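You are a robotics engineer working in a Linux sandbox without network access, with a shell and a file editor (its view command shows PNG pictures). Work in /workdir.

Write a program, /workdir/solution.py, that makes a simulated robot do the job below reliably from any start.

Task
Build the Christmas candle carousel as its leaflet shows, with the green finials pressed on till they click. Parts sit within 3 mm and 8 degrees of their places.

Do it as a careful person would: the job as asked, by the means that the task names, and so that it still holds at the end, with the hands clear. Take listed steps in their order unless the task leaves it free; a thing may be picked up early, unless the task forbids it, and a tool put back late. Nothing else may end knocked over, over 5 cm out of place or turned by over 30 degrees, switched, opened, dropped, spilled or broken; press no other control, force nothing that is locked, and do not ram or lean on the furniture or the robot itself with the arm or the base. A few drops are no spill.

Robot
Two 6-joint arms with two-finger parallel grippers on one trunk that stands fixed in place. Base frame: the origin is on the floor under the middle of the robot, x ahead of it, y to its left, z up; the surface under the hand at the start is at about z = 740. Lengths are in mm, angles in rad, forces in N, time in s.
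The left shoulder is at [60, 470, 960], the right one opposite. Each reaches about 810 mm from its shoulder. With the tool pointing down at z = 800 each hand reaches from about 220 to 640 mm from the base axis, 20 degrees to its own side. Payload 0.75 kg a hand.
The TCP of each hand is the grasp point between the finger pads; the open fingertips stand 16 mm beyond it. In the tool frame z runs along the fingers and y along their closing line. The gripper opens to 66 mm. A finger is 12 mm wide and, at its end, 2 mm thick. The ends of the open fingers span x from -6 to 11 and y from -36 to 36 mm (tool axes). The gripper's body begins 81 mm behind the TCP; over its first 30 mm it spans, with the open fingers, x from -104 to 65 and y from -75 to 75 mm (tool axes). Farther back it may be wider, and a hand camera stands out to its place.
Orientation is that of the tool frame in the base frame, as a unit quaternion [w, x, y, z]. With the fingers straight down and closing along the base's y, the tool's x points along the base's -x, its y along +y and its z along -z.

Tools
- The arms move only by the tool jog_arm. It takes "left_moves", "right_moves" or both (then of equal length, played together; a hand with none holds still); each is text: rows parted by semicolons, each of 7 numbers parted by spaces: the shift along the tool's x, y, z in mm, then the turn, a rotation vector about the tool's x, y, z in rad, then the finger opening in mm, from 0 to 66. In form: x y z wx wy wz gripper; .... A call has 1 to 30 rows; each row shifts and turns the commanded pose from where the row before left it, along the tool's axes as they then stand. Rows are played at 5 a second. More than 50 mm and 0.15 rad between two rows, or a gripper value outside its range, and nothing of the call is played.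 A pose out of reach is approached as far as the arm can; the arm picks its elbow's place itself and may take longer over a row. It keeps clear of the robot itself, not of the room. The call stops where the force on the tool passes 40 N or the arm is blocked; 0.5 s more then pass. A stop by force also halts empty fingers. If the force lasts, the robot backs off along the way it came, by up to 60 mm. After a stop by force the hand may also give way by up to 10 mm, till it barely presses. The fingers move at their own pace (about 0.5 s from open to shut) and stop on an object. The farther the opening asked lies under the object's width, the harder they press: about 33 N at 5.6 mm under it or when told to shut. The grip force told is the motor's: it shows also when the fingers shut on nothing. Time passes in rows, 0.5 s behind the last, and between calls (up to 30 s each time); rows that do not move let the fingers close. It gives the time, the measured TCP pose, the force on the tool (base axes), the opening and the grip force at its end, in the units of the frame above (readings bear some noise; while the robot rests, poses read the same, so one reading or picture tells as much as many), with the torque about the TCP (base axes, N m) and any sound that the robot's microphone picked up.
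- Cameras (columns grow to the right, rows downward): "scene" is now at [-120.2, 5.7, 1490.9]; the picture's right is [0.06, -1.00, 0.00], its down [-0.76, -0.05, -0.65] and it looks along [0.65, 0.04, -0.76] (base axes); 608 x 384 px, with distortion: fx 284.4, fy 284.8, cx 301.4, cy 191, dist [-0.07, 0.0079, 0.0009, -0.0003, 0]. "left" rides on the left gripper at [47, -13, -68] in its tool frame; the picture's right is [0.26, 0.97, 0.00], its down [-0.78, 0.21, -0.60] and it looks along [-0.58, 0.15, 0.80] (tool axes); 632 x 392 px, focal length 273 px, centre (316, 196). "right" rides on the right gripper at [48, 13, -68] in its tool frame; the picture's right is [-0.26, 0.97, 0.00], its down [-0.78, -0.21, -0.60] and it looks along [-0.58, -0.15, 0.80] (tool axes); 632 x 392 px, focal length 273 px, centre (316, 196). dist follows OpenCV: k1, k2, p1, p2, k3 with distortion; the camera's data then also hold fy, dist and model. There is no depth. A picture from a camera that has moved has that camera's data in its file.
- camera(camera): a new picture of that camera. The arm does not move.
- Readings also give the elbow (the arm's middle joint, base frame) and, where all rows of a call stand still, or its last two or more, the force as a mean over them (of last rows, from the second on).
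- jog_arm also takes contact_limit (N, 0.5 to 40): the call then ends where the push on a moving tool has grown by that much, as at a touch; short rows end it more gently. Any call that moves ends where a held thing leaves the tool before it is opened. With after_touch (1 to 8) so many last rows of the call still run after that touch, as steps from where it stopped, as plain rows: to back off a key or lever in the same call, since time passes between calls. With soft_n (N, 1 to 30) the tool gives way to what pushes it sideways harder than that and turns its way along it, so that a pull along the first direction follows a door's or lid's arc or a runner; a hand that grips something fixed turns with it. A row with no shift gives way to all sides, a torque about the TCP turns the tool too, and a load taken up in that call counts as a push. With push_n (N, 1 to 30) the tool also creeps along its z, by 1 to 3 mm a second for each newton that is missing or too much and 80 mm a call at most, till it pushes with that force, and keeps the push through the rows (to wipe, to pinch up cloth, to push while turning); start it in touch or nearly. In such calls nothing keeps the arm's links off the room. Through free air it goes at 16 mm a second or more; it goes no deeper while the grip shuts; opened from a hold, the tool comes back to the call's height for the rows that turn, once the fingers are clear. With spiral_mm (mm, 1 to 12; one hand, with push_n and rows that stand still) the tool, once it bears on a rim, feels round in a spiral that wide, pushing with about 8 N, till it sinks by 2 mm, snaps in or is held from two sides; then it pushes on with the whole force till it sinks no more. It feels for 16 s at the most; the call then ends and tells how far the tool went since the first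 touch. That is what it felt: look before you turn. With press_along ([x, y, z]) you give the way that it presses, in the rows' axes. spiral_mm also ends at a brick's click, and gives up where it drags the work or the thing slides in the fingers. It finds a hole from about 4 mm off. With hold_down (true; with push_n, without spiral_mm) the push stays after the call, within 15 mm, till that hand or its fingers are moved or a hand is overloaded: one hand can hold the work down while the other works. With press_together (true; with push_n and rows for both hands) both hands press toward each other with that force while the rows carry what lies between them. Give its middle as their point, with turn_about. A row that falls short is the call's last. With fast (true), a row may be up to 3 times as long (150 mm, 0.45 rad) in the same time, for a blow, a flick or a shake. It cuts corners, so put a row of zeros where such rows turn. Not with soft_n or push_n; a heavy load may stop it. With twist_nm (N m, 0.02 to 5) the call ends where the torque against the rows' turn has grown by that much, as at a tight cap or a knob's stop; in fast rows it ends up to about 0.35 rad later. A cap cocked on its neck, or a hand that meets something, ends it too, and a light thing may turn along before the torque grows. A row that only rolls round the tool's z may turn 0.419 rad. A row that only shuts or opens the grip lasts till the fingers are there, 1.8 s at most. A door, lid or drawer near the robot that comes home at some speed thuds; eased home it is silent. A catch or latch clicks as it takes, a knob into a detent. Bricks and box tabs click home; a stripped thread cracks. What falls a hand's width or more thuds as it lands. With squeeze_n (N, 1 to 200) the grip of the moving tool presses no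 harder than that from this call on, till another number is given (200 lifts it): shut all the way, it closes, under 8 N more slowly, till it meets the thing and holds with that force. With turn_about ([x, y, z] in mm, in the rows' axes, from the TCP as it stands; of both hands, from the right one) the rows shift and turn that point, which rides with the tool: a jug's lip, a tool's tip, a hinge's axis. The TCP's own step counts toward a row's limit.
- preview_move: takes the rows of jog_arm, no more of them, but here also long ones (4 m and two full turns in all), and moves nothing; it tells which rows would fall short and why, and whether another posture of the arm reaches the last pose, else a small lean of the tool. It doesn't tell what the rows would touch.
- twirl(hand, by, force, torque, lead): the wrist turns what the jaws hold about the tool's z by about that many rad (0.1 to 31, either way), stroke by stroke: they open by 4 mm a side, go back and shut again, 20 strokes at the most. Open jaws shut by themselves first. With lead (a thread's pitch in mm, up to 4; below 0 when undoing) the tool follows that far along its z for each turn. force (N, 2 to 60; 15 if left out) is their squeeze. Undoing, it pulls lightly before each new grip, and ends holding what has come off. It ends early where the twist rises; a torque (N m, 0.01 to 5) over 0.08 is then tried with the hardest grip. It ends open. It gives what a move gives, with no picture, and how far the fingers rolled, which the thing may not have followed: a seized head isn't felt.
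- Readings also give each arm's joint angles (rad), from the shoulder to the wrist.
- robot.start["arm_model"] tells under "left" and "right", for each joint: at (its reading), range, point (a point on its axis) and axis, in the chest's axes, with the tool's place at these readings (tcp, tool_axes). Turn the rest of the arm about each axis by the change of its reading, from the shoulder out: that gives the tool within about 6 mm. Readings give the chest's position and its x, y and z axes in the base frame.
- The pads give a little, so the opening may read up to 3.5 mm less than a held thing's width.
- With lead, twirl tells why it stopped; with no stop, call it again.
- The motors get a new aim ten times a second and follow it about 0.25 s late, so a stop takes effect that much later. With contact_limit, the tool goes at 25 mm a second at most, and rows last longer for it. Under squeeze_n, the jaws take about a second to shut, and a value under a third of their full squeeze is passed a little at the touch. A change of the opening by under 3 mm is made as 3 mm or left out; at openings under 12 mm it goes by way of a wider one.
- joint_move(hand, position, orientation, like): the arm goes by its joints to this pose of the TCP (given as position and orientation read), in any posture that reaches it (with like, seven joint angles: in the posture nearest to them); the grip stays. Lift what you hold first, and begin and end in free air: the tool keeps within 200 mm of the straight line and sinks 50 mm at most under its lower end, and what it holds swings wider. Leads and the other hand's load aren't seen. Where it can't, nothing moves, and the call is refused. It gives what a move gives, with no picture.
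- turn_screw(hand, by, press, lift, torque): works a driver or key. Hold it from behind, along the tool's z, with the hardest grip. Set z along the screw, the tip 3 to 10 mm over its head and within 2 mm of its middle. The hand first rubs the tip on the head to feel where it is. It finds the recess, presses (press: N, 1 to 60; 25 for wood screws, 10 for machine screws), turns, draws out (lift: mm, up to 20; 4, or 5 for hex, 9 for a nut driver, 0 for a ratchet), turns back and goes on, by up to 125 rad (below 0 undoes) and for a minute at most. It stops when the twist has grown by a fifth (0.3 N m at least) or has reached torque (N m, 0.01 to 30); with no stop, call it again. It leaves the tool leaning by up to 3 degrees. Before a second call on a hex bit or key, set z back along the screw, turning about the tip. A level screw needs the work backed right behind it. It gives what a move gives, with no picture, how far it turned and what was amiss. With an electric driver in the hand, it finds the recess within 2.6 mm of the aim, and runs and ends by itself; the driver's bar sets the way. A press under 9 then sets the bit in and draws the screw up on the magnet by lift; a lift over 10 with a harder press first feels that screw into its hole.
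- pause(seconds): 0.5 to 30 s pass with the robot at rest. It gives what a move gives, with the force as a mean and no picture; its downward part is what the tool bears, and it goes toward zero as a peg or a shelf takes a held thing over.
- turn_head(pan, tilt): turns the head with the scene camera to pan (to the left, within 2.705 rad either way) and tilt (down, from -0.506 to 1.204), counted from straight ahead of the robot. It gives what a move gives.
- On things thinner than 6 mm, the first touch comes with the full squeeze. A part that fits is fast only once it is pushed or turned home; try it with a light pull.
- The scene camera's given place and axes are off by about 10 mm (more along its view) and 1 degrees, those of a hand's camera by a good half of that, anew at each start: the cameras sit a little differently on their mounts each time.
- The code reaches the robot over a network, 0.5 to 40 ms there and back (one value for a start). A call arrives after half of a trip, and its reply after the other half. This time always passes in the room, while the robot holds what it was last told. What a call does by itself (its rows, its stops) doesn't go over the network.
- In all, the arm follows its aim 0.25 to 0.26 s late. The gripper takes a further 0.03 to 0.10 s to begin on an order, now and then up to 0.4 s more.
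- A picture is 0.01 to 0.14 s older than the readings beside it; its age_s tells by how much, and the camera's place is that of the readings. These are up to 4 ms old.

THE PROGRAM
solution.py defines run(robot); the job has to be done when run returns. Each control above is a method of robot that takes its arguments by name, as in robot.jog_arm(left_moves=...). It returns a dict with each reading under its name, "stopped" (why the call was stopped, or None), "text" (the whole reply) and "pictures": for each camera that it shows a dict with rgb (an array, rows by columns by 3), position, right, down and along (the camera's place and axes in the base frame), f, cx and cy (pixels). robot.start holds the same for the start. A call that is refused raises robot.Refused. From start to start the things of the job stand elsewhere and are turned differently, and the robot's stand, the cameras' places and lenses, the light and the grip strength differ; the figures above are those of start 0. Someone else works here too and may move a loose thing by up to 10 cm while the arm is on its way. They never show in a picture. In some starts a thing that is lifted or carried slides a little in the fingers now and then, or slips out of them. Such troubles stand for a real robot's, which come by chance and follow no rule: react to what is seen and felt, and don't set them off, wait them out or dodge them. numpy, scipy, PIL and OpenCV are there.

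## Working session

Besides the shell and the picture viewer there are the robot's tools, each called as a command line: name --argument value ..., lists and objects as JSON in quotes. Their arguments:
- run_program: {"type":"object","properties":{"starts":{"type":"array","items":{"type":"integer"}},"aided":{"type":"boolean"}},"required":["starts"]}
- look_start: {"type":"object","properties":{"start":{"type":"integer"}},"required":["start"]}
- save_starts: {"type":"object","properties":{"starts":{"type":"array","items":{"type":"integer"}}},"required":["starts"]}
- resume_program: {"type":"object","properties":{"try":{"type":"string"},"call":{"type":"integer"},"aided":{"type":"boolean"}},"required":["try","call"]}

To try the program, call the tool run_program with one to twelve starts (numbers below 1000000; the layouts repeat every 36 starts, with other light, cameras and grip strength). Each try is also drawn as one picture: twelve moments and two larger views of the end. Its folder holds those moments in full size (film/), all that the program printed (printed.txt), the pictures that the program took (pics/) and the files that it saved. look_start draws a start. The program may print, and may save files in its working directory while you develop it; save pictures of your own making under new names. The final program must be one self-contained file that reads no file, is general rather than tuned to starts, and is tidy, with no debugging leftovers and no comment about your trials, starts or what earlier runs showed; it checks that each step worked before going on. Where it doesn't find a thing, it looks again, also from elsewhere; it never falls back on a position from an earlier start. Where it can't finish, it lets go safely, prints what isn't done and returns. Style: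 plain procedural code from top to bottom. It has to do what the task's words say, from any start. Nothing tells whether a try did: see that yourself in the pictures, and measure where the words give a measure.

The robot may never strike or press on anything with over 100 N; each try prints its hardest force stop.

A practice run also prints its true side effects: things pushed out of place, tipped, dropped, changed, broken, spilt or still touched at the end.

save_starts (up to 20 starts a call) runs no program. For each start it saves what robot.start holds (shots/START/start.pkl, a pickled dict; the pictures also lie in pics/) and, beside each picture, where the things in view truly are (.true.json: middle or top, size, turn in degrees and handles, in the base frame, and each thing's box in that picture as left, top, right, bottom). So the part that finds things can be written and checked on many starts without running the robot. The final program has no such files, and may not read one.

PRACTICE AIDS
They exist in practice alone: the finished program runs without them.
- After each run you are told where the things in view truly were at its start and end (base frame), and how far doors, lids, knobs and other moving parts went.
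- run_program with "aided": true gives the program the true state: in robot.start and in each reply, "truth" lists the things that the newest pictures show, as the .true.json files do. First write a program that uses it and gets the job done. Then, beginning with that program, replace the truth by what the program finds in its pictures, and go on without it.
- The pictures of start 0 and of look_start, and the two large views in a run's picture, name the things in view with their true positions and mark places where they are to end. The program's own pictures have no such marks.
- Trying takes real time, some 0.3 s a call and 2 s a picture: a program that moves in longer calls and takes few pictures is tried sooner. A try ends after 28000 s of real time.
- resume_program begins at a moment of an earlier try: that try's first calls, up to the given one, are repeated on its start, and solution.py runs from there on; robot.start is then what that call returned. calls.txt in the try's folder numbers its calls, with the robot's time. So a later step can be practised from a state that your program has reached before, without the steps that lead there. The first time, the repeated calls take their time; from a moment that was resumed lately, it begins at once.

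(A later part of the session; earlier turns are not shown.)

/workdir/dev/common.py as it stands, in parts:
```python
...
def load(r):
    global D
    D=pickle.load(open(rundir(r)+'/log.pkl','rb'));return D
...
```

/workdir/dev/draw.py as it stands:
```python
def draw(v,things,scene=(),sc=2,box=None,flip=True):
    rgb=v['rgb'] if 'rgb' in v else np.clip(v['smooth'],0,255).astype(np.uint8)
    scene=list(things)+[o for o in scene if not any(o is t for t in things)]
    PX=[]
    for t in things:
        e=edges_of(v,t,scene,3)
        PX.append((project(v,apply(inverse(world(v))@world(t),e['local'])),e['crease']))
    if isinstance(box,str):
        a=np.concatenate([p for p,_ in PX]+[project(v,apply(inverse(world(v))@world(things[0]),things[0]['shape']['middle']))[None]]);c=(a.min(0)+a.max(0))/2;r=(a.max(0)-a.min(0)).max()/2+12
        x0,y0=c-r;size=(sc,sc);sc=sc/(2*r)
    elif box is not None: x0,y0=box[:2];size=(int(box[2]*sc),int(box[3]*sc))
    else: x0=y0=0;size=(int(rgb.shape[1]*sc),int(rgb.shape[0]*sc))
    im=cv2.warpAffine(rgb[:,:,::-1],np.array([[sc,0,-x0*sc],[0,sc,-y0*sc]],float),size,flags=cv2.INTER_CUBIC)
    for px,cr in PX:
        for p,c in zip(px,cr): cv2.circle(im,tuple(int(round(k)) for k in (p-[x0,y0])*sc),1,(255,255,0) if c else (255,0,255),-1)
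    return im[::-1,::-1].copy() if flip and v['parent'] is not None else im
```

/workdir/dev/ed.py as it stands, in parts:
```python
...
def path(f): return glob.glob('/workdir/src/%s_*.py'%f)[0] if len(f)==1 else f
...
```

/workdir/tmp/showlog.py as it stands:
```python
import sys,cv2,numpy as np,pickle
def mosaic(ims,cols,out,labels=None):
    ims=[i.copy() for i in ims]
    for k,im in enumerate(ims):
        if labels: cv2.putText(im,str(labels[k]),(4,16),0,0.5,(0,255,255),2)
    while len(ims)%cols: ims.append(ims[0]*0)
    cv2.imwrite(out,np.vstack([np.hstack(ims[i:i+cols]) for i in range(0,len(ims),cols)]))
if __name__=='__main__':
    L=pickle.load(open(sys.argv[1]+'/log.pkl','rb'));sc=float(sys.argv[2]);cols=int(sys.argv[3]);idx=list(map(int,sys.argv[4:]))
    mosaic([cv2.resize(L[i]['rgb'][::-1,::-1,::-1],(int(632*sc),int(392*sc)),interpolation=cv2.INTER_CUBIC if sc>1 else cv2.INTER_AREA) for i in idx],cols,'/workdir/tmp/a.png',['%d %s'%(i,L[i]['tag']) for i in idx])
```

```bash
cd /workdir && export W=170; for s in 0 5 16; do ./lg 21_$s found | grep 'TROUBLE\|RESULT\|base off' | cut -c1-90| head -18; done; X='settle\|track\|SAVE\|inspect' ./lg 21_0 'plan cross' | head -30
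```

```text
[c135 v40] base off [34.71 -9.56 0. 0. 0. -0.41]
[c155 v44] base off [0.76 -0.39 0.2 -0. -0. -0.01]
[c195 v56] RESULT platform True 0.88 [0.01 0.14 0.19 -0. 0. -0.]
[c243 v72] RESULT singer True 0.82 [-0.08 0.88 0.34 0.02 0. 0.]
[c277 v82] RESULT singer True 0.70 [-0.62 0.11 0.59 0.03 -0.01 -0.]
[c306 v90] RESULT singer True 0.80 [2.32 -0.55 -0.04 0.01 -0.02 0.]
[c339 v100] RESULT singer True 0.82 [-0.26 0.48 0.54 0. 0. 0.]
[c398 v118] RESULT pillar True 0.80 [0.09 0.09 0.98 -0. 0.01 0.]
[c440 v132] RESULT pillar True 0.86 [0.15 -0.27 -0.16 0. 0. 0.]
[c496 v154] RESULT pillar True 0.85 [-0.2 -0.03 0.11 0. 0.01 0.]
[c531 v166] RESULT pillar True 0.88 [0.07 0.1 0.02 -0. 0. -0.]
[c573 v182] RESULT cross True 0.90 [0.31 -0.69 0.49 -0. 0. -0.01]
[c616 v192] RESULT finial False 0.00 [-1.04 -1.82 -0.83 -0.01 0. 0.]
[c616 v192] TROUBLE the finial does not sit right
[c616 v192] TROUBLE there is no free way for the left arm
[c616 v192] TROUBLE there is no free way for the left arm
[c616 v192] TROUBLE there is no free way for the left arm
[c616 v192] TROUBLE there is no free way for the left arm
[c122 v36] base off [32.89 -14.64 -0.01 -0. -0. -0.41]
[c146 v40] base off [-1.89 -17.18 -0.18 -0. -0. -0.19]
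[c168 v44] base off [-1.92 -17.02 -0.31 -0. -0. -0.18]
[c231 v60] RESULT platform True 0.91 [0.24 -0.15 0.17 0. -0. -0.]
[c283 v76] RESULT singer True 0.87 [0.31 -0.05 0.27 0. -0.01 0.]
[c313 v86] RESULT singer True 0.68 [0.01 0.53 0.1 0.02 0.01 0.]
[c344 v96] RESULT singer True 0.85 [-0.1 0.31 0.43 0.02 0. 0.]
[c410 v114] RESULT pillar True 0.85 [0.05 0.1 0.01 -0. -0. 0.]
[c443 v124] RESULT pillar True 0.88 [-0.04 0.31 -0.13 -0. -0. -0.]
[c476 v134] RESULT pillar True 0.91 [-0.38 -0.13 -0.03 -0. 0.01 -0.]
[c510 v144] RESULT pillar True 0.87 [-0.03 -0.29 0.16 -0. 0. 0.]
[c553 v160] RESULT cross True 0.86 [0.46 0.29 0.62 -0. -0. 0.]
[c589 v170] RESULT finial True 0.85 [-0.24 0.42 1.26 0.03 0.02 -0.]
[c615 v178] RESULT finial True 0.82 [0.49 -0.4 0.79 0. -0.01 -0.]
[c649 v188] RESULT finial True 0.74 [0.34 -0.12 1.64 0. -0.03 -0.]
[c649 v188] TROUBLE there is no way to set a finial
[c674 v194] TROUBLE there is no way to set a finial
[c698 v200] TROUBLE there is no way to set a finial
[c130 v36] base off [34.71 -9.56 -0. -0. 0. -0.42]
[c151 v40] base off [0.37 -2.71 -0.11 -0. -0. -0.03]
[c188 v52] RESULT platform True 0.85 [0.26 -0.33 0.12 0. -0. 0.]
[c240 v68] RESULT singer True 0.88 [-0.18 0.17 0.16 0.01 -0. -0.]
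[c271 v78] RESULT singer True 0.84 [0.21 -0.25 0.14 0.01 -0.01 -0.]
[c301 v88] RESULT singer True 0.84 [0.34 0.63 0.02 0.01 0. -0.]
[c362 v106] RESULT pillar True 0.91 [0.59 -0.44 0.11 -0. -0. 0.]
[c394 v116] RESULT pillar True 0.85 [0.01 0.26 -0.07 -0. 0. 0.]
[c427 v126] RESULT pillar True 0.91 [0.04 -0.48 -0.35 -0. 0. 0.]
[c461 v136] RESULT pillar True 0.91 [0.62 0.25 -0.11 -0. 0. -0.]
[c504 v152] RESULT cross True 0.89 [0.36 0.5 0.36 -0. -0. -0.]
[c541 v162] RESULT finial True 0.85 [-0.13 0.46 1.67 0.02 0.02 -0.]
[c579 v172] RESULT finial False 0.86 [-0.68 -0.14 3.34 -0.01 -0.01 0.]
[c579 v172] TROUBLE the finial does not sit right
[c625 v186] RESULT finial False 0.72 [-0.03 0.09 2.95 -0.01 0.02 -0.]
[c625 v186] TROUBLE the finial does not sit right
[c671 v200] RESULT finial False 0.78 [-0.6 -0.44 2.89 -0.01 0.01 0.]
[c671 v200] TROUBLE the finial does not sit right
[c538 v168] plan cross total [0.85] direct [0.85] pick [0.06] seat [0.06 0.48]
[c538 v168] hold cross left at [378. -132. 757.] lean 0 grasp 10 alpha 30 bent 1 open 41.00 cost 0.52
[c538 v168] hold cross left at [446. 108. 872.] lean 0 grasp 10 alpha 30 bent 1 open 41.00 cost 0.33
[c543 v169] approach cross 0.83 [-0.11 -0.55 0.71 0. 0.01 -0.]
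[c546 v170] approach cross 0.82 [-0.07 -0.63 0.42 0. 0.01 -0.]
[c549 v170] gripped 23.20 25.00 [10.98 0.45 23.72]
[c556 v172] measure cross 0.83 base 0.91 shift [-0.56 -0.3 0.27 -0.01 -0. -0.02] off [-0.09 0.09 72.84 0. -0. -0.02] F [11.9 -14. 0.1]
[c559 v174] measure cross 0.83 base 0.89 shift [-0. 0.03 0.02 0. -0. -0.] off [0.92 -0.66 63.53 -0. -0. -0.] F [1.7 -0.3 6.1]
[c562 v176] measure cross 0.83 base 0.86 shift [-0.01 -0.07 -0.05 -0. -0. 0.] off [0.5 0.08 49.96 -0.01 -0. -0.] F [1.7 -0.3 5.6]
[c565 v178] measure cross 0.83 base 0.87 shift [0. -0.02 -0. -0. 0. -0.] off [-1. -0.04 23.93 -0. 0. -0.01] F [0.6 -1.2 4.7]
[c568 v180] measure cross 0.81 base 0.84 shift [-0.06 0.08 0.02 0. -0. 0.] off [0.29 -0.23 11.65 -0. -0. 0.] F [3. -1.2 5.6]
[c569 v180] down [0.96 -0.29 0.63] [1.9 -1.6 6.1]
[c573 v182] measure cross 0.89 base 0.87 shift [0.31 -0.69 0.49 -0. 0. -0.01] off [0.31 -0.69 0.49 -0. 0. -0.01] F [10.3 -10.1 -4.8]
[c573 v182] RESULT cross True 0.90 [0.31 -0.69 0.49 -0. 0. -0.01]
[c573 v182] plan finial total [3.32 2.93 3.38 inf] direct [3.32 2.93 3.38 inf] pick [1.34 1.26 0.95 1.65] seat [0.36 1.62]
[c573 v182] hold finial left at [375. 352. 767.] lean 97 grasp 2 alpha 45 bent -1 open 32.60 cost 1.83
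[c573 v182] hold finial left at [514. 81. 879.] lean 0 grasp 2 alpha 45 bent 1 open 32.60 cost 1.10
[c581 v183] approach finial 0.73 [0.69 -0.39 1.49 -0. 0. -0.]
[c585 v184] approach finial 0.69 [0.54 0.01 2.23 -0. -0. 0.]
[c588 v184] gripped 15.20 16.60 [-2.06 0.95 15.51]
[c591 v184] REFUSED left it found no way there; nothing moved [-0.97 0.62 1.05 0.81 1.2 1.5]
[c592 v184] REFUSED left it found no way there; nothing moved [-0.48 0.32 1.87 0.97 0.24 0.48]
[c601 v186] measure finial 0.73 base 0.71 shift [0.44 1.16 -1.63 -0.01 0.04 0.] off [0.86 1.87 26.49 -0.02 0.03 0.] F [-9.6 13.7 1.]
[c604 v188] measure finial 0.76 base 0.75 shift [0.2 0.06 -1.66 0.01 0.04 0.] off [0.7 -0.96 16.54 0.01 0.03 0.] F [-6.3 9.5 2.5]
[c607 v190] measure finial 0.81 base 0.77 shift [0.27 -0.32 -0.47 -0.01 -0. -0.] off [0.17 -0.46 4.34 -0.01 -0. -0.] F [1.2 -2.9 5.5]
[c608 v190] down [0.31 0.32 2.97] [-7.8 13.8 4.2]
[c609 v190] JOG left None time: 685.2
left_position: [502.7, 60.1, 897.6]
left_orientation: [-0.047, 0.888, 0.186, 0.418]
left_contact_force: [-8.6, 12.5, 10.5]
```

```bash
cd /workdir && export W=170; X='settle\|track\|SAVE\|inspect\|^[a-z]' ./lg 21_16 'plan finial' | head -60; python3 - <<'EOF'
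import sys;sys.path.insert(0,'dev')
from common import *
for r in ('21_5','21_16'):
  D=load(r)
  for i,(n,k,r) in enumerate(D['moves']):
    ex=[l for l in r['text'].splitlines() if not l.startswith(('left','right','time','chest','head'))]
    if ex and n!='camera': print(i,k.get('push_n'),str(ex)[:200])
EOF
```

```text
[c504 v152] plan finial total [4.09 3.46 12.98 5.84] direct [4.09 3.46 inf inf] pick [1.3 1.52 3.47 0.93] seat [0.79 1.14]
[c504 v152] hold finial left at [342. 360. 749.] lean 97 grasp 28 alpha 52 bent 1 open 32.60 cost 1.92
[c504 v152] hold finial left at [564. 24. 879.] lean 0 grasp 28 alpha 53 bent 1 open 32.60 cost 1.53
[c509 v153] approach finial 0.53 [0.11 -0.47 0.99 -0. -0. 0.]
[c514 v154] approach finial 0.42 [0.03 -0.32 1.53 -0.01 -0.01 -0.]
[c516 v154] gripped 15.60 16.60 [-3.79 -0.75 16.63]
[c519 v154] REFUSED left it found no way there; nothing moved [-0.58 0.57 1.21 -0.92 0.59 -2.]
[c526 v156] measure finial 0.79 base 0.70 shift [-0.13 -0.38 -1.67 0.01 0.07 -0.] off [-1.22 -0.38 23.74 0. 0.07 0.] F [-15.5 9.7 1.7]
[c529 v158] measure finial 0.76 base 0.65 shift [0.02 0.01 -0.07 0. 0. -0.] off [0.79 -0.87 15.34 0. 0.01 -0.] F [4.7 -3.3 4.]
[c532 v160] measure finial 0.78 base 0.67 shift [0.05 -0.06 -0.06 0. 0. -0.] off [-0.39 1.36 3.66 -0. -0.01 -0.] F [3.7 -2.5 4.1]
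[c533 v160] down [1.51 0.23 3.41] [3.6 -0.9 6.8]
[c534 v160] JOG left None time: 622.4
[c534 v160] press 8 [567.25 21.23 881.76] [3.1 0.1 9.4] -4.45]
[c535 v160] JOG left None time: 624.5
[c535 v160] press 16 [569.07 17.4 880.84] [1.7 -0.4 16.5] -4.25]
[c536 v160] JOG left None time: 626.6
[c536 v160] press 24 [570.89 13.17 876.03] [-0.7 0.9 23.7] t_wrist_torque: [-0.11, 0.01, -0.04]
[c541 v162] measure finial 0.86 base 0.85 shift [-0.14 0.45 1.67 0.02 0.02 0.03] off [-0.13 0.46 1.67 0.02 0.02 -0.] F [14.4 -9.4 -5.6]
[c541 v162] RESULT finial True 0.85 [-0.13 0.46 1.67 0.02 0.02 -0.]
[c541 v162] plan finial total [3.59 12.3 5.09] direct [3.59 inf inf] pick [1.3 3.47 0.93] seat [0.72 0.42]
[c541 v162] hold finial left at [385. 217. 766.] lean 97 grasp 26 alpha 67 bent 1 open 32.60 cost 1.47
[c541 v162] hold finial left at [469. -15. 879.] lean 0 grasp 26 alpha 68 bent 1 open 32.60 cost 2.12
[c548 v163] approach finial 0.69 [-0.83 -0.13 -0.08 0. -0. 0.]
[c552 v164] approach finial 0.65 [-1.54 0.06 0.78 0. -0.01 0.]
[c556 v164] gripped 15.20 16.60 [-4.04 -0.24 16.32]
[c564 v166] measure finial 0.86 base 0.58 shift [1.38 0.04 -0.52 0.03 0.05 -0.] off [4.07 3.33 27.86 0.03 0.05 0.] F [-6.2 12.8 2.6]
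[c567 v168] measure finial 0.86 base 0.61 shift [-0.18 0.23 -0.02 0.01 0.01 0.] off [0.3 2.07 11.06 0.03 0.01 -0.] F [-7.9 24.9 3.1]
[c570 v170] measure finial 0.83 base 0.59 shift [-0.02 0.04 0.09 0. -0. 0.] off [-0.42 0.14 3.81 0. -0.01 0.] F [-3.6 9.2 4.2]
[c571 v170] down [-0.03 -0.53 3.15] [-9.8 22.2 7.3]
[c572 v170] JOG left None time: 674.2
[c572 v170] press 8 [471.57 -18.8 881.3] [-9.8 18.6 12.1] -2.51]
[c573 v170] JOG left None time: 676.3
[c573 v170] press 16 [473.61 -21.66 880.52] [-6.3 10.3 16.2] , -2.47]
[c574 v170] JOG left None time: 678.5
[c574 v170] press 24 [476.26 -25.34 878.98] [-7.9 18.9 25.6] , -2.3]
[c579 v172] measure finial 0.80 base 0.67 shift [-0.68 -0.16 3.34 -0.01 -0.01 0.03] off [-0.68 -0.14 3.34 -0.01 -0.01 0.] F [9.2 -27.3 -6.7]
[c579 v172] RESULT finial False 0.86 [-0.68 -0.14 3.34 -0.01 -0.01 0.]
[c579 v172] TROUBLE the finial does not sit right
[c595 v176] examine finial [468.72 -16.35 891.43] 0.42 0.87 moved [0.11 0.11 -0.36]
[c595 v176] plan finial total [inf inf 0.84] direct [inf inf 0.84] pick [3.47 0.93 0.38] seat [0.64 0.47]
[c595 v176] hold finial right at [469. -16. 881.] lean 0 grasp 11 alpha 23 bent 1 open 32.60 cost 0.38
[c595 v176] hold finial right at [469. -16. 878.] lean 0 grasp 11 alpha 23 bent 1 open 32.60 cost 0.47
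[c599 v177] approach finial 0.81 [-0.67 -0.22 0.48 -0. 0. 0.]
[c602 v178] approach finial 0.85 [-1.32 -0.49 1.23 0.01 0. 0.]
[c604 v178] gripped 16.00 16.60 [5.4 0.31 15.44]
[c610 v180] measure finial 0.81 base 0.87 shift [0.63 0.29 -0.83 -0.02 0.07 -0.] off [0.46 0.58 28.09 -0.01 0.07 0.] F [-1.1 -3.6 1.8]
[c613 v182] measure finial 0.76 base 0.87 shift [-0.22 0.05 -0.12 -0. 0.04 -0.] off [0.97 0.08 16.55 -0.01 0.04 -0.] F [14.5 15.7 0.]
[c616 v184] measure finial 0.74 base 0.87 shift [-0.41 -0.08 0.15 -0. 0.01 -0.] off [-0.52 -0.03 4.46 -0. 0.01 -0.] F [1.1 0.9 4.9]
[c617 v184] down [1.11 1.2 3.54] [3. 3.1 7.4]
[c618 v184] JOG right None time: 730.4
[c618 v184] press 8 [472.04 -13.3 881.66] [1.9 2.2 11.1] 9.83]
[c619 v184] JOG right None time: 732.5
[c619 v184] press 16 [474.66 -10.43 879.88] [2.8 3.4 19.] : [-0.17, 0.31, -0.02]
[c620 v184] JOG right None time: 734.6
[c620 v184] press 24 [477.5 -7.96 879.42] [0.3 0.3 26.7] ight_wrist_torque: [-0.22, 0.36, -0.01]
[c625 v186] measure finial 0.72 base 0.88 shift [-0.03 0.09 2.95 -0.01 0.02 -0.04] off [-0.03 0.09 2.95 -0.01 0.02 -0.] F [11.3 13.3 -2.7]
[c625 v186] RESULT finial False 0.72 [-0.03 0.09 2.95 -0.01 0.02 -0.]
[c625 v186] TROUBLE the finial does not sit right
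[c641 v190] examine finial [469.03 -15.35 891.32] 0.74 0.87 moved [0.53 -0. -0.61]
[c641 v190] plan finial total [inf 5.01 0.89] direct [inf 5.01 0.89] pick [3.47 0.93 0.43] seat [0.6 0.45]
580 24 ['heard: snap']
639 16 ['heard: snap']
532 24 ['heard: snap']
615 16 ['heard: snap, pop']
617 None ['heard: pop']
710 None ['heard: thud']
775 24 ['heard: snap']
```

```bash
cd /workdir && ls && wc -l src/* && cat src/a_geom.py src/b_shapes.py src/d_arm.py
```

```text
build.py
dev
lg
old
pics
runs
shots
solution.py
src
start0
tmp
  109 src/a_geom.py
   94 src/b_shapes.py
  269 src/c_vision.py
   87 src/d_arm.py
   89 src/e_clear.py
  159 src/f_move.py
   86 src/g_look.py
  299 src/h_find.py
  139 src/i_calibrate.py
  202 src/j_plan.py
  147 src/k_skills.py
  153 src/z_main.py
 1833 total
"""Builds the candle carousel in the leaflet's order: platform, singers, pillars, cross, finials, candles, rotor.

All things are found by laying their known shapes on the edges in the pictures. The arms are calibrated against the
carousel's base. One hand sets a part while the other hand's camera watches, so that part and seat are seen from two
sides. Lengths are in mm, angles in rad, poses are 4 by 4 matrices.
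"""
from itertools import combinations

import cv2
import numpy as np
from scipy.optimize import least_squares
from scipy.spatial import ConvexHull
from scipy.spatial.transform import Rotation


class Trouble(Exception):
    """A step did not work."""


# ---------------------------------------------------------------- poses

def length(v):
    return np.linalg.norm(v, axis=-1)


def unit(v):
    return np.asarray(v, float) / np.maximum(length(v), 1e-12)[..., None]


def wrap(a, period=2 * np.pi):
    return (a + period / 2) % period - period / 2


def angle(a, b):
    return np.arccos(np.clip((unit(a) * unit(b)).sum(-1), -1, 1))


def shift(position):
    position = np.asarray(position, float)
    T = np.tile(np.eye(4), position.shape[:-1] + (1, 1))
    T[..., :3, 3] = position
    return T


def rise(height):
    return shift(np.multiply.outer(height, [0, 0, 1]))


def hinge(axis, a):
    i, j = (axis + 1) % 3, (axis + 2) % 3
    T = np.tile(np.eye(4), np.shape(a) + (1, 1))
    T[..., i, i] = T[..., j, j] = np.cos(a)
    T[..., j, i], T[..., i, j] = np.sin(a), -np.sin(a)
    return T


def rx(a):
    return hinge(0, a)


def ry(a):
    return hinge(1, a)


def rz(a):
    return hinge(2, a)


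def twist(x):
    """The pose that a shift and a rotation vector make."""
    T = shift(x[:3])
    T[:3, :3] = cv2.Rodrigues(np.array(x[3:], float))[0]
    return T


def inverse(T):
    return np.linalg.inv(T)


def between(A, B):
    """Shift and rotation vector, in the axes of A, that lead from pose A to pose B."""
    D = inverse(A) @ B
    return np.concatenate([D[..., :3, 3], Rotation.from_matrix(D[..., :3, :3]).as_rotvec()], -1)


def apply(T, points):
    points = np.asarray(points, float)
    return points @ np.swapaxes(T[..., :3, :3], -1, -2) + (T[..., None, :3, 3] if points.ndim > 1 else T[..., :3, 3])


def heading(v):
    return np.arctan2(v[..., 1], v[..., 0])


def lean(T):
    return np.arccos(np.clip(T[..., 2, 2], -1, 1))


def grid(*values):
    """All combinations of the values, one in a row."""
    return np.stack(np.meshgrid(*values, indexing='ij'), -1).reshape(-1, len(values)).astype(float)


def around(count, period=2 * np.pi):
    return np.arange(count) * period / count


def ring(radius, count, first=0.0):
    return radius * np.c_[np.cos(first + around(count)), np.sin(first + around(count))]
# ---------------------------------------------------------------- shapes of the things

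UNKNOWN, WOOD, YELLOW, RED, GREEN, PALE, BLACK = range(7)
TABLE_TOP, BOARD = 740.0, 18.0


def make_shape(lathes=(), blocks=(), bulk=()):
    """A shape of upright turned pieces and eight-cornered blocks. A piece is (x, y, profile); its profile runs
    upward on the outside in rows (radius, height), with a colour where a new one begins. The bulk is what the hands
    keep clear of: upright rounded boxes (x, y, half length, half width, radius, bottom, top)."""
    cones, rims, lines, solids = [], [], [], []
    corners = [(x + s * (a + r), y + s * (b + r), z) for x, y, a, b, r, *ends in bulk for s, z in zip((-1, 1), ends)]
    for x, y, profile in lathes:
        paint, last = UNKNOWN, None
        for low, high in zip(profile, profile[1:]):
            (r0, z0), (r1, z1) = low[:2], high[:2]
            paint = low[2] if len(low) > 2 else paint
            facing = unit([z1 - z0, r0 - r1])
            cones.append((x, y, r0, z0, r1, z1 if abs(z1 - z0) > 0.02 else z0 + 0.02, paint))
            if last is not None:
                rims.append((x, y, r0, z0, *last, *facing, len(low) > 2 or last @ facing < 0.6))
            last = facing
            corners += [(x - r1, y - r1, z1), (x + r1, y + r1, z1)]
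    for points, paint in blocks:
        lines += [np.r_[points[i], points[i + step]] for i in range(8) for step in (1, 2, 4) if not i & step]
        corners += list(points)
        solids.append((ConvexHull(points).equations, paint))
    low, high = np.min(corners, 0), np.max(corners, 0)
    return dict(cones=np.reshape(cones, (-1, 7)), rims=np.reshape(rims, (-1, 9)), lines=np.reshape(lines, (-1, 6)),
                blocks=solids, bulk=np.reshape(bulk, (-1, 7)), middle=(low + high) / 2, reach=length(high - low) / 2)


def posts(places, radius, bottom, top):
    return [(x, y, 0, 0, radius, bottom, top) for x, y in places]


def slab(half_x, half_y, bottom, top, colour=None):
    """A box; one without a colour is only a space to keep out of."""
    blocks = [] if colour is None else [(grid((-half_x, half_x), (-half_y, half_y), (bottom, top)), colour)]
    return make_shape(blocks=blocks, bulk=[(0, 0, half_x, half_y, 0, bottom, top)])


def turned(profile, stages, lathes=(), blocks=(), bulk=()):
    """A shape round one turned piece, whose bulk is given in stages (radius, bottom, top)."""
    return make_shape([(0, 0, profile), *lathes], blocks, [(0, 0, 0, 0, *stage) for stage in stages] + list(bulk))


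def collars(places, outer, inner, top, colour):
    return [(x, y, [(0, 18.3, colour), (outer, 18.3), (outer, top), (inner, top), (inner, 18.3)]) for x, y in places]


SOCKETS, CUPS, PEGS = ring(73.5, 4, np.pi / 4), ring(89, 4), ring(31, 3)
BLADE = np.array([(r, s * half, z) for r, half in ((12, 3.2), (74, 15)) for s in (-1, 1) for z in (-0.6, 0.6)])

SHAPES = dict(
    base=turned([(0, 0, GREEN), (103.6, 0), (104.6, 2), (104.6, 9.5), (101.7, 10.5, WOOD), (101.7, 17.3), (100.7, 18.3),
                 (0, 18.3)], [(104.6, 0, 10.5), (101.7, 10.5, 18.3), (13.8, 18, 31)],
                collars([(0, 0)], 13.75, 4.2, 31.1, YELLOW) + collars(SOCKETS, 11.4, 5.25, 31.1, WOOD)
                + collars(CUPS, 10.2, 8.25, 31.5, YELLOW),
                bulk=posts(SOCKETS, 11.4, 18, 31) + posts(CUPS, 10.2, 18, 31.5)),
    rack=slab(107, 107, 0, BOARD, WOOD),
    board=slab(149.5, 139, 0, BOARD, WOOD),
    leaflet=make_shape(blocks=[(grid((0, 1), (-215, 215), (0, 304)), PALE)], bulk=[(25, 0, 25, 215, 10, 0, 314)]),
    platform=turned([(0, -18, YELLOW), (2, -18), (3.5, -16.5), (3.5, -5.9, PALE), (46, -5.9), (46, 0), (6.85, 0, WOOD),
                     (6.85, 77), (5.85, 78), (2.75, 78, YELLOW), (2.75, 150), (1.75, 151), (0, 151)],
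                    [(46, -6, 0), (7, 0, 78), (3, 78, 151)],
                    [(x, y, [(0, 0, WOOD), (2.75, 0), (2.75, 8.4), (1.75, 9.4), (0, 9.4)]) for x, y in PEGS],
                    bulk=posts(PEGS, 3, 0, 9.4)),
    singer=turned([(0, 0, RED), (9.5, 0), (8.6, 26), (6.5, 28.8, PALE), (7.6, 29.2), (7.6, 32), (4.6, 32.6, WOOD),
                   (6.3, 35.2), (6.3, 37.7), (5, 41.3, BLACK), (7.4, 41.3), (7.4, 42.8), (5.3, 42.8), (5.8, 50),
                   (0, 50)], [(9.5, 0, 28), (7.6, 28, 50)]),
    pillar=turned([(0, 0, WOOD), (3, 0), (4.5, 1.5), (4.5, 11), (9.1, 11), (9.1, 18.3), (6.3, 23.5), (7.95, 32),
                   (7.7, 39), (6, 56), (5.9, 67.4), (8.3, 73.8), (8.5, 99.3), (7, 103.5), (9, 108), (9, 111.5),
                   (3.9, 111.5), (3.9, 127.5), (2.4, 129), (0, 129)], [(4.5, 0, 11), (9, 11, 111.5), (4, 111.5, 129)]),
    cross=turned([(0, 0, RED), (12.5, 0), (12.5, 21.7), (4, 21.7), (4, 0)], [(12.5, 0, 22)],
                 [(x, y, [(0, 0, RED), (11, 0), (11, 7.5), (4.5, 7.5), (4.5, 0)]) for x, y in ring(73.5, 4)],
                 [(apply(rz(a), grid((8, 66), (-7, 7), (0, 7))), RED) for a in around(4)],
                 posts(ring(73.5, 4), 11, 0, 7.5) + [(0, 0, 70, 7, 0, 0, 7), (0, 0, 7, 70, 0, 0, 7)]),
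    finial=turned([(0, 0, GREEN), (8.5, 0), (8.1, 11), (5.6, 14), (7, 17.5), (4.9, 22), (0, 24)],
                  [(8.5, 0, 12), (7, 12, 24)]),
    candle=turned([(0, 0, PALE), (6, 0), (7, 1), (7, 63), (3.1, 70), (0, 70.5)], [(7, 0, 66), (4, 66, 73)]),
    rotor=turned([(0, 0, RED), (12.9, 0), (12.9, 14.9), (9, 17.2), (8.8, 31), (5.4, 34.7), (0, 37)],
                 [(75, 0, 14.5), (9, 14.5, 37)],
                 blocks=[(apply(rise(7.2) @ rz(a) @ rx(0.455), BLADE), WOOD) for a in around(8)]))

PAD_X, FINGERTIP = 2.5, 16.0


def finger_shape(width):
    """The two wedges of the fingers at this opening, in the tool's axes."""
    sections = (((4.8, 0, FINGERTIP), (20, 5.1, -30)), ((4.8, 1.65, FINGERTIP), (15.3, 24, -30)))
    wedge = np.array([((PAD_X if z > 0 else 0.5) + s * half, width / 2 + y, z)
                      for s in (-1, 1) for face in sections for half, y, z in face])
    return make_shape(blocks=[(wedge * [1, side, 1], BLACK) for side in (-1, 1)])
# ---------------------------------------------------------------- the arms' geometry

UPPER_ARM, FOREARM, HAND = np.array([59.55, 0, 300]), 300.0, 199.75
LOWEST = np.array([-2.0, -1.8, 0.04, -3.05, -1.83, -3.05])
HIGHEST = np.array([2.0, 1.25, 2.85, 3.05, 2.2, 3.05])
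PARKED = np.array([0.0, -0.75, 2.0, 0.0, 1.6, 0.0])
POINTING_DOWN = ry(np.pi)
ARMS, THINGS, SURROUNDINGS = [], [], []


def make_arm(robot, name, side):
    mount = shift([48.8, -12.5 * side, -67.7]) @ rz(-0.26 * side) @ ry(-0.638) @ rz(np.pi / 2)
    return dict(robot=robot, name=name, side=side, shoulder=np.array([60, 470.0 * side, 960]), mount=mount,
                tint=np.ones(3), footing=np.eye(4), offsets=np.zeros(6), flange=np.eye(4), trim=np.eye(4), fixes=[],
                command=None, opening=66.0, held=None)


def other_arm(arm):
    return ARMS[arm is ARMS[0]]


def links(arm, q):
    """Poses of shoulder, elbow, wrist and tool at the joint angles q."""
    q = np.moveaxis(np.asarray(q, float), -1, 0)
    shoulder = shift(arm['shoulder']) @ rz(q[0]) @ ry(q[1])
    elbow = shoulder @ shift(UPPER_ARM) @ ry(q[2])
    wrist = elbow @ rise(FOREARM) @ rz(q[3]) @ ry(q[4])
    return shoulder, elbow, wrist, wrist @ rise(HAND) @ rz(q[5])


def tool_at(arm, q):
    """Where the calibrated tool is when the joints read q."""
    return arm['trim'] @ arm['footing'] @ links(arm, q + arm['offsets'])[3] @ arm['flange']


def joints_for(arm, T, bent):
    """Joint readings that bring the tool to T with the wrist bent this way (1 or -1); the arm is straight if T is
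    out of reach."""
    T = inverse(arm['trim'] @ arm['footing']) @ T @ inverse(arm['flange'])
    wrist = T[..., :3, 3] - HAND * T[..., :3, 2] - arm['shoulder']
    upper, kink = length(UPPER_ARM), np.arctan2(UPPER_ARM[0], UPPER_ARM[2])
    bend = np.arccos(np.clip((length(wrist) ** 2 - upper ** 2 - FOREARM ** 2) / (2 * upper * FOREARM), -1, 1))
    pitch = (np.arctan2(length(wrist[..., :2]), wrist[..., 2])
             - np.arctan2(FOREARM * np.sin(bend), upper + FOREARM * np.cos(bend)))
    rest = ry(-pitch - bend) @ rz(-heading(wrist)) @ T
    return np.stack([heading(wrist), pitch - kink, bend + kink,
                     np.arctan2(bent * rest[..., 1, 2], bent * rest[..., 0, 2]), bent * lean(rest),
                     np.arctan2(bent * rest[..., 2, 1], -bent * rest[..., 2, 0])], -1) - arm['offsets']


def wrist_bent(arm, q):
    return np.sign(q[..., 4] + arm['offsets'][4])


def strain(arm, q, steering=True):
    """A cost of joint angles, endless where they are of no use. Steering needs a bent wrist."""
    margin = np.minimum(q - LOWEST, HIGHEST - q).min(-1)
    bend, wrist = q[..., 2] - 0.2, np.abs(q[..., 4] + arm['offsets'][4]) if steering else 1.0
    cost = (3 * np.maximum(0.25 - margin, 0) + 2 * np.maximum(0.6 - bend, 0) + 4 * np.maximum(0.55 - wrist, 0)
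            + 0.1 * q[..., 3] ** 2 + 0.03 * q[..., 5] ** 2)
    return np.where((margin > 0.07) & (bend > 0.27) & (wrist > 0.3), cost, np.inf)


def joint_lines(arm, q):
    """A point on each joint's axis, and the axes."""
    shoulder, elbow, wrist, tool = (T[:3] for T in links(arm, q))
    return (np.array([shoulder[:, 3]] * 2 + [elbow[:, 3]] + [wrist[:, 3]] * 3),
            np.array([(0, 0, 1), shoulder[:, 1], elbow[:, 1], elbow[:, 2], wrist[:, 1], tool[:, 2]]))


def levers(arm, q, point=(0, 0, 0)):
    """How far a point of the tool moves for a turn of each joint."""
    places, axes = joint_lines(arm, q)
    return np.cross(axes, apply(links(arm, q)[3], point) - places)


def play_of(arm, q):
    """How far each joint's command lies off its reading under the arm's weight, and the friction's share to
    either side of that."""
    places, axes = joint_lines(arm, q)
    torque = np.zeros(6)
    for mass, middle, joints in ((0.8, places[3] + 90 * axes[5], 6), (0.75, (places[2] + places[3]) / 2, 3),
                                 (0.8, 0.3 * places[1] + 0.7 * places[2], 2)):
        torque[:joints] += (np.cross(middle - places[:joints], [0, 0, -0.00981 * mass]) * axes[:joints]).sum(1)
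    sag = [0, -4.3, 0, 0, -0.3, 0] - torque * [0, 2.85, 1.45, 13, 6, 0]
    friction = [2.3, 10.2, 4.0, 2.1, 2.8, 1.8] + np.abs(torque) * [0, 1.4, 0, 0, 0, 0]
    return sag / 1000, friction / 1000
```

```bash
cd /workdir && cat src/e_clear.py src/f_move.py
```

```text
# ---------------------------------------------------------------- keeping clear of things

def hand_balls():
    """Balls (x, y, z, radius) that fill the shut hand, and for each the side of the finger that it is on."""
    balls = []
    for z, count in ((15.1, 4), (13, 4), (10, 3), (6, 3), (1, 3), (-5, 3), (-13, 3), (-23, 3), (-35, 3), (-52, 3)):
        radius = min(0.8 + 0.24 * (FINGERTIP - z), 13)
        half = min(4.8 + 0.33 * (FINGERTIP - z), 26) - 0.8 * radius
        balls += [(PAD_X + x, side * radius, z, radius, side)
                  for x in np.linspace(-half, half, count) for side in (-1, 1)]
    balls += [(x, y, -85, 16, 0) for x, y in grid((-16, 14), np.linspace(-62, 62, 7))]
    balls += [(-6, 0, -120, 33, 0), (-6, 0, -145, 33, 0), (-55, 0, -116, 27, 0), (-82, 0, -116, 29, 0),
              (57, 0, -82, 27, 0), (0, 0, -170, 42, 0), (0, 0, -200, 45, 0)]
    return np.array(balls)[:, :4], np.array(balls)[:, 4]


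HAND_BALLS, FINGER_SIDES = hand_balls()


def balls_of(shape):
    """Balls that roughly fill a part."""
    balls = []
    for x, y, half_x, half_y, radius, bottom, top in shape['bulk']:
        if radius > 20:
            balls += [(*place, (bottom + top) / 2, 9) for place in ring(radius - 8, 20)]
        elif radius > 0:
            inset = min(radius, (top - bottom) / 2)
            balls += [(x, y, z, radius) for z in np.linspace(bottom + inset, top - inset, int((top - bottom) / 11) + 1)]
    return np.array(balls)


def arm_balls(arm, q, width, load=None):
    """Middles and radii of balls that fill hand, forearm and load, and how unsure the place of each is."""
    local, sides = HAND_BALLS, FINGER_SIDES
    doubt = np.clip(1 + (FINGERTIP - local[:, 2]) / 100, 1, 3)
    if load is not None:
        balls = balls_of(load['shape'])
        local = np.r_[local, np.c_[apply(load['T'], balls[:, :3]), balls[:, 3]]]
        doubt, sides = np.r_[doubt, np.ones(len(balls))], np.r_[sides, np.zeros(len(balls))]
    tool = tool_at(arm, q)
    hand = apply(tool, local[:, :3]) + np.multiply.outer(width, sides / 2)[..., None] * tool[..., None, :3, 1]
    forearm = apply(links(arm, q + arm['offsets'])[1], grid([0], [0], [0, 70, 130, 190, 245]))
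    return np.concatenate([hand, forearm], -2), np.r_[local[:, 3], [42] * 5], np.r_[doubt, [3] * 5]


def distances(points, things, beyond=np.inf):
    """Distances from points to the bulk of the things; those past beyond are not worked out."""
    flat = points.reshape(-1, 3).astype(np.float32)
    nearest = np.broadcast_to(beyond, points.shape[:-1]).astype(np.float32).ravel()
    squares = (flat ** 2).sum(1)
    for thing in things:
        T, shape = world(thing).astype(np.float32), thing['shape']
        middle = apply(T, shape['middle']).astype(np.float32)
        near = np.nonzero(squares - flat @ (2 * middle) + middle @ middle < (nearest + float(shape['reach'])) ** 2)[0]
        if len(near):
            px, py, pz = T[:3, :3].T @ (flat[near] - T[:3, 3]).T
            least = nearest[near]
            for x, y, half_x, half_y, radius, bottom, top in shape['bulk'].tolist():
                dx, dy = np.maximum(np.abs(px - x) - half_x, 0), np.maximum(np.abs(py - y) - half_y, 0)
                out, up = np.sqrt(dx * dx + dy * dy) - radius, np.maximum(bottom - pz, pz - top)
                least = np.minimum(least, np.sqrt(np.maximum(out, 0) ** 2 + np.maximum(up, 0) ** 2))
            nearest[near] = least
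    return nearest.reshape(points.shape[:-1])


def room(arm, q, width, things, load=None, enough=8.0):
    """The least gap between the arm at q and the things, in mm at the fingertips; other parts need more."""
    middles, radii, doubt = arm_balls(arm, q, width, load)
    return ((distances(middles, things, radii + enough * doubt) - radii) / doubt).min(-1)


HAND_BULK = make_shape(bulk=[(PAD_X, 0, 8, 40, 4, -10, 16), (0, 0, 20, 55, 6, -70, -10), (0, 0, 25, 70, 6, -100, -70),
                             (-17, 0, 82, 22, 6, -138, -62), (0, 0, 0, 0, 45, -245, -100)])
FOREARM_BULK = make_shape(bulk=[(0, 0, 0, 0, 48, -45, 345)])


def arm_bulk(arm, q=None):
    q = arm['q'] if q is None else q
    return [node(tool_at(arm, q), HAND_BULK), node(links(arm, q)[1], FOREARM_BULK)]


def resting(*but):
    """The things that are in no hand, but for those given."""
    left_out = [arm['held'] for arm in ARMS] + list(but)
    return [thing for thing in THINGS if not among(thing, left_out)]


def obstacles(*but):
    return resting(*but) + SURROUNDINGS
# ---------------------------------------------------------------- moving the arms

def hear(reply):
    """Notes the readings of a reply. The position reads finer than the joints, so it corrects them."""
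    for arm in ARMS:
        name, mirror = arm['name'], -arm['side']
        q = np.array(reply[name + '_joint angles'])[[0, 1, 3, 4, 5, 6]] * [mirror, 1, 1, mirror, 1, mirror]
        q += (reply[name + '_position'] - links(arm, q)[3][:3, 3]) @ np.linalg.pinv(levers(arm, q))
        arm.update(q=q, width=reply[name + '_gripper_width'], force=np.array(reply[name + '_contact_force']))
    return reply


def joint_move(arm, command):
    """Sends the joints to a command; tells whether the robot took it."""
    T, mirror = links(arm, command)[3], -arm['side']
    try:
        reply = hear(arm['robot'].joint_move(
            hand=arm['name'], position=T[:3, 3].tolist(),
            orientation=np.roll(Rotation.from_matrix(T[:3, :3]).as_quat(), 1).tolist(),
            like=np.insert(command * [mirror, 1, 1, mirror, 1, mirror], 2, 0).tolist()))
    except arm['robot'].Refused as refusal:
        dbg('REFUSED', arm['name'], refusal, command)
        return False
    arm['command'] = command
    if reply['stopped'] or np.abs(arm['q'] - command).max() > 0.15:
        dbg('JM STOPPED', reply['stopped'], arm['q'] - command)
        arm['command'] = None
        raise Trouble('the %s arm was stopped on its way' % arm['name'])
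    return True


def jog(arm, rows, **options):
    text = ';'.join(' '.join('%.5f' % value for value in (*row, arm['opening'])) for row in rows)
    reply = hear(arm['robot'].jog_arm(**{arm['name'] + '_moves': text}, **options))
    if reply['stopped'] or 'out of reach' in reply['text'] or 'push_n' in options:
        dbg('JOG', arm['name'], reply['stopped'], reply['text'][:300])
        arm['command'] = None
    return reply


def grip(arm, opening):
    arm['opening'] = float(opening)
    return jog(arm, np.zeros((2, 6)))


def steer(arm, commands, **options):
    """Leads the joints' command from where it is through these. Returns the last reply."""
    poses = links(arm, [arm['command'], *commands])[3]
    rows = []
    for start, end in zip(poses, poses[1:]):
        step = between(start, end)
        count = int(max(length(step[:3]) / 49, length(step[3:]) / 0.148)) + 1
        rows += [between(twist(step * k / count), twist(step * (k + 1) / count)) for k in range(count)]
    arm['command'] = commands[-1]
    for first in range(0, len(rows), 30):
        reply = jog(arm, rows[first:first + 30], **options)
        if arm['command'] is None:
            break
    return reply


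def follow(arm, path, **options):
    """Leads the joints through the readings on a path, allowing for sag and friction. Returns the last reply."""
    if arm['command'] is None and not joint_move(arm, arm['q'] + play_of(arm, arm['q'])[0]):
        arm['command'] = arm['q']
    commands, last = [arm['command']], arm['q']
    for q in path:
        sag, friction = play_of(arm, q)
        taut = np.clip(commands[-1] - last - sag, -friction, friction)
        moved = np.clip((q - last) / 0.0002, -1, 1)
        commands.append(q + sag + moved * friction + (1 - np.abs(moved)) * taut)
        last = q
    return steer(arm, commands[1:], **options)


def glide(arm, T, pace=8.0, **options):
    """Moves the tool straight to T, by so many mm a row."""
    start = tool_at(arm, arm['q'])
    step = between(start, T)
    count = int(max(length(step[:3]), 150 * length(step[3:])) / pace) + 2
    shares = np.arange(1, count + 1) / count
    poses = np.array([start @ twist(step * share) for share in 1.5 * shares - 0.5 * shares ** 2])
    path = joints_for(arm, poses, wrist_bent(arm, arm['q']))
    if np.abs(np.diff(np.r_[[arm['q']], path], axis=0)).max() > 0.6:
        raise Trouble('the wrist cannot follow')
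    return follow(arm, path, **options)


def settle(arm, T, pace):
    """Glides to T and aims beyond it while the tool falls short; returns by how much it misses in the end."""
    aim = T
    for _ in range(3):
        glide(arm, aim, pace)
        miss = (T - tool_at(arm, arm['q']))[:3, 3]
        dbg('  settle', miss)
        if arm['command'] is None or length(miss * [1, 1, 0.5]) < 1.1:
            break
        aim = shift(np.clip(0.4 * miss, -1, 1)) @ aim
    return length(miss)


def detours(arm, q):
    """Joint readings that have the hand ever farther up and away from where it is at q."""
    T, raising = tool_at(arm, q), np.array([0, -1, 0.25, 0, 0, 0])
    lifted = joints_for(arm, np.array([rise(60) @ T, rise(130) @ T, rise(40) @ T @ rise(-80)]), wrist_bent(arm, q))
    found = np.array([q + 0.15 * raising, lifted[0], lifted[1], q + 0.35 * raising, lifted[2], q + 0.6 * raising])
    return [q] + list(np.clip(found, LOWEST + 0.1, HIGHEST - 0.1))


def route(arm, goal, least_detour=0):
    """Joint readings to pass on a free way to the goal, or None if there is none."""
    things = obstacles() + arm_bulk(other_arm(arm))
    ends = np.array([arm['q'], goal])
    wanted = np.clip(0.7 * room(arm, ends, arm['width'], things, arm['held'], 14), 0.5, 10)
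    outward, inward = detours(arm, arm['q']), detours(arm, goal)
    best, best_room = None, 0.3
    for first, second in sorted(grid(*[range(least_detour, len(outward))] * 2).astype(int).tolist(), key=sum):
        stops = [outward[first]] * (first > 0) + [inward[second]] * (second > 0) + [goal]
        passed = np.concatenate([np.linspace(a, b, int(np.abs((b - a) * [3, 3, 2, 1, 1, 0.6]).max() / 0.04) + 2)[1:]
                                 for a, b in zip([arm['q']] + stops, stops)])
        away = np.abs(passed[:, None] - ends) @ [550, 550, 400, 150, 200, 80]
        needed = np.clip(away / 8, wanted, 12).min(1)
        least = (room(arm, passed, arm['width'], things, arm['held'], 14) / needed).min()
        if least > best_room and min(q[2] for q in stops) > 0.4:
            best, best_room = stops, least
        if best_room >= 1:
            break
    dbg(best_room < 1 and ('route room', arm['name'], best_room, wanted))
    return best


def swing(arm, q, halvings=2):
    """Turns all joints evenly to q; tells whether they went. What the robot refuses as one joint move goes in rows
    or in halves."""
    sag, friction = play_of(arm, q)
    if joint_move(arm, q + sag + np.sign(q - arm['q']) * friction):
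        return True
    path = np.linspace(arm['q'], q, int(np.abs((q - arm['q']) * [3, 3, 2, 1, 1, 1]).max() / 0.08) + 3)
    if np.isinf(strain(arm, path)).any():
        return halvings and swing(arm, path.mean(0), halvings - 1) and swing(arm, q, halvings - 1)
    follow(arm, path[1:])
    if arm['command'] is None:
        raise Trouble('the %s arm was stopped on its way' % arm['name'])
    return np.abs(arm['q'] - q).max() < 0.05


def travel(arm, goal):
    """Moves the arm through free air to these joint readings."""
    for least_detour in (0, 1, 3, 5):
        stops = route(arm, goal, least_detour)
        if stops and all(swing(arm, q) for q in stops):
            arm['trim'] = np.eye(4)
            return
    raise Trouble('there is no free way for the %s arm' % arm['name'])


def park(arm):
    if np.abs(arm['q'] - PARKED).max() > 0.1:
        travel(arm, PARKED)
```

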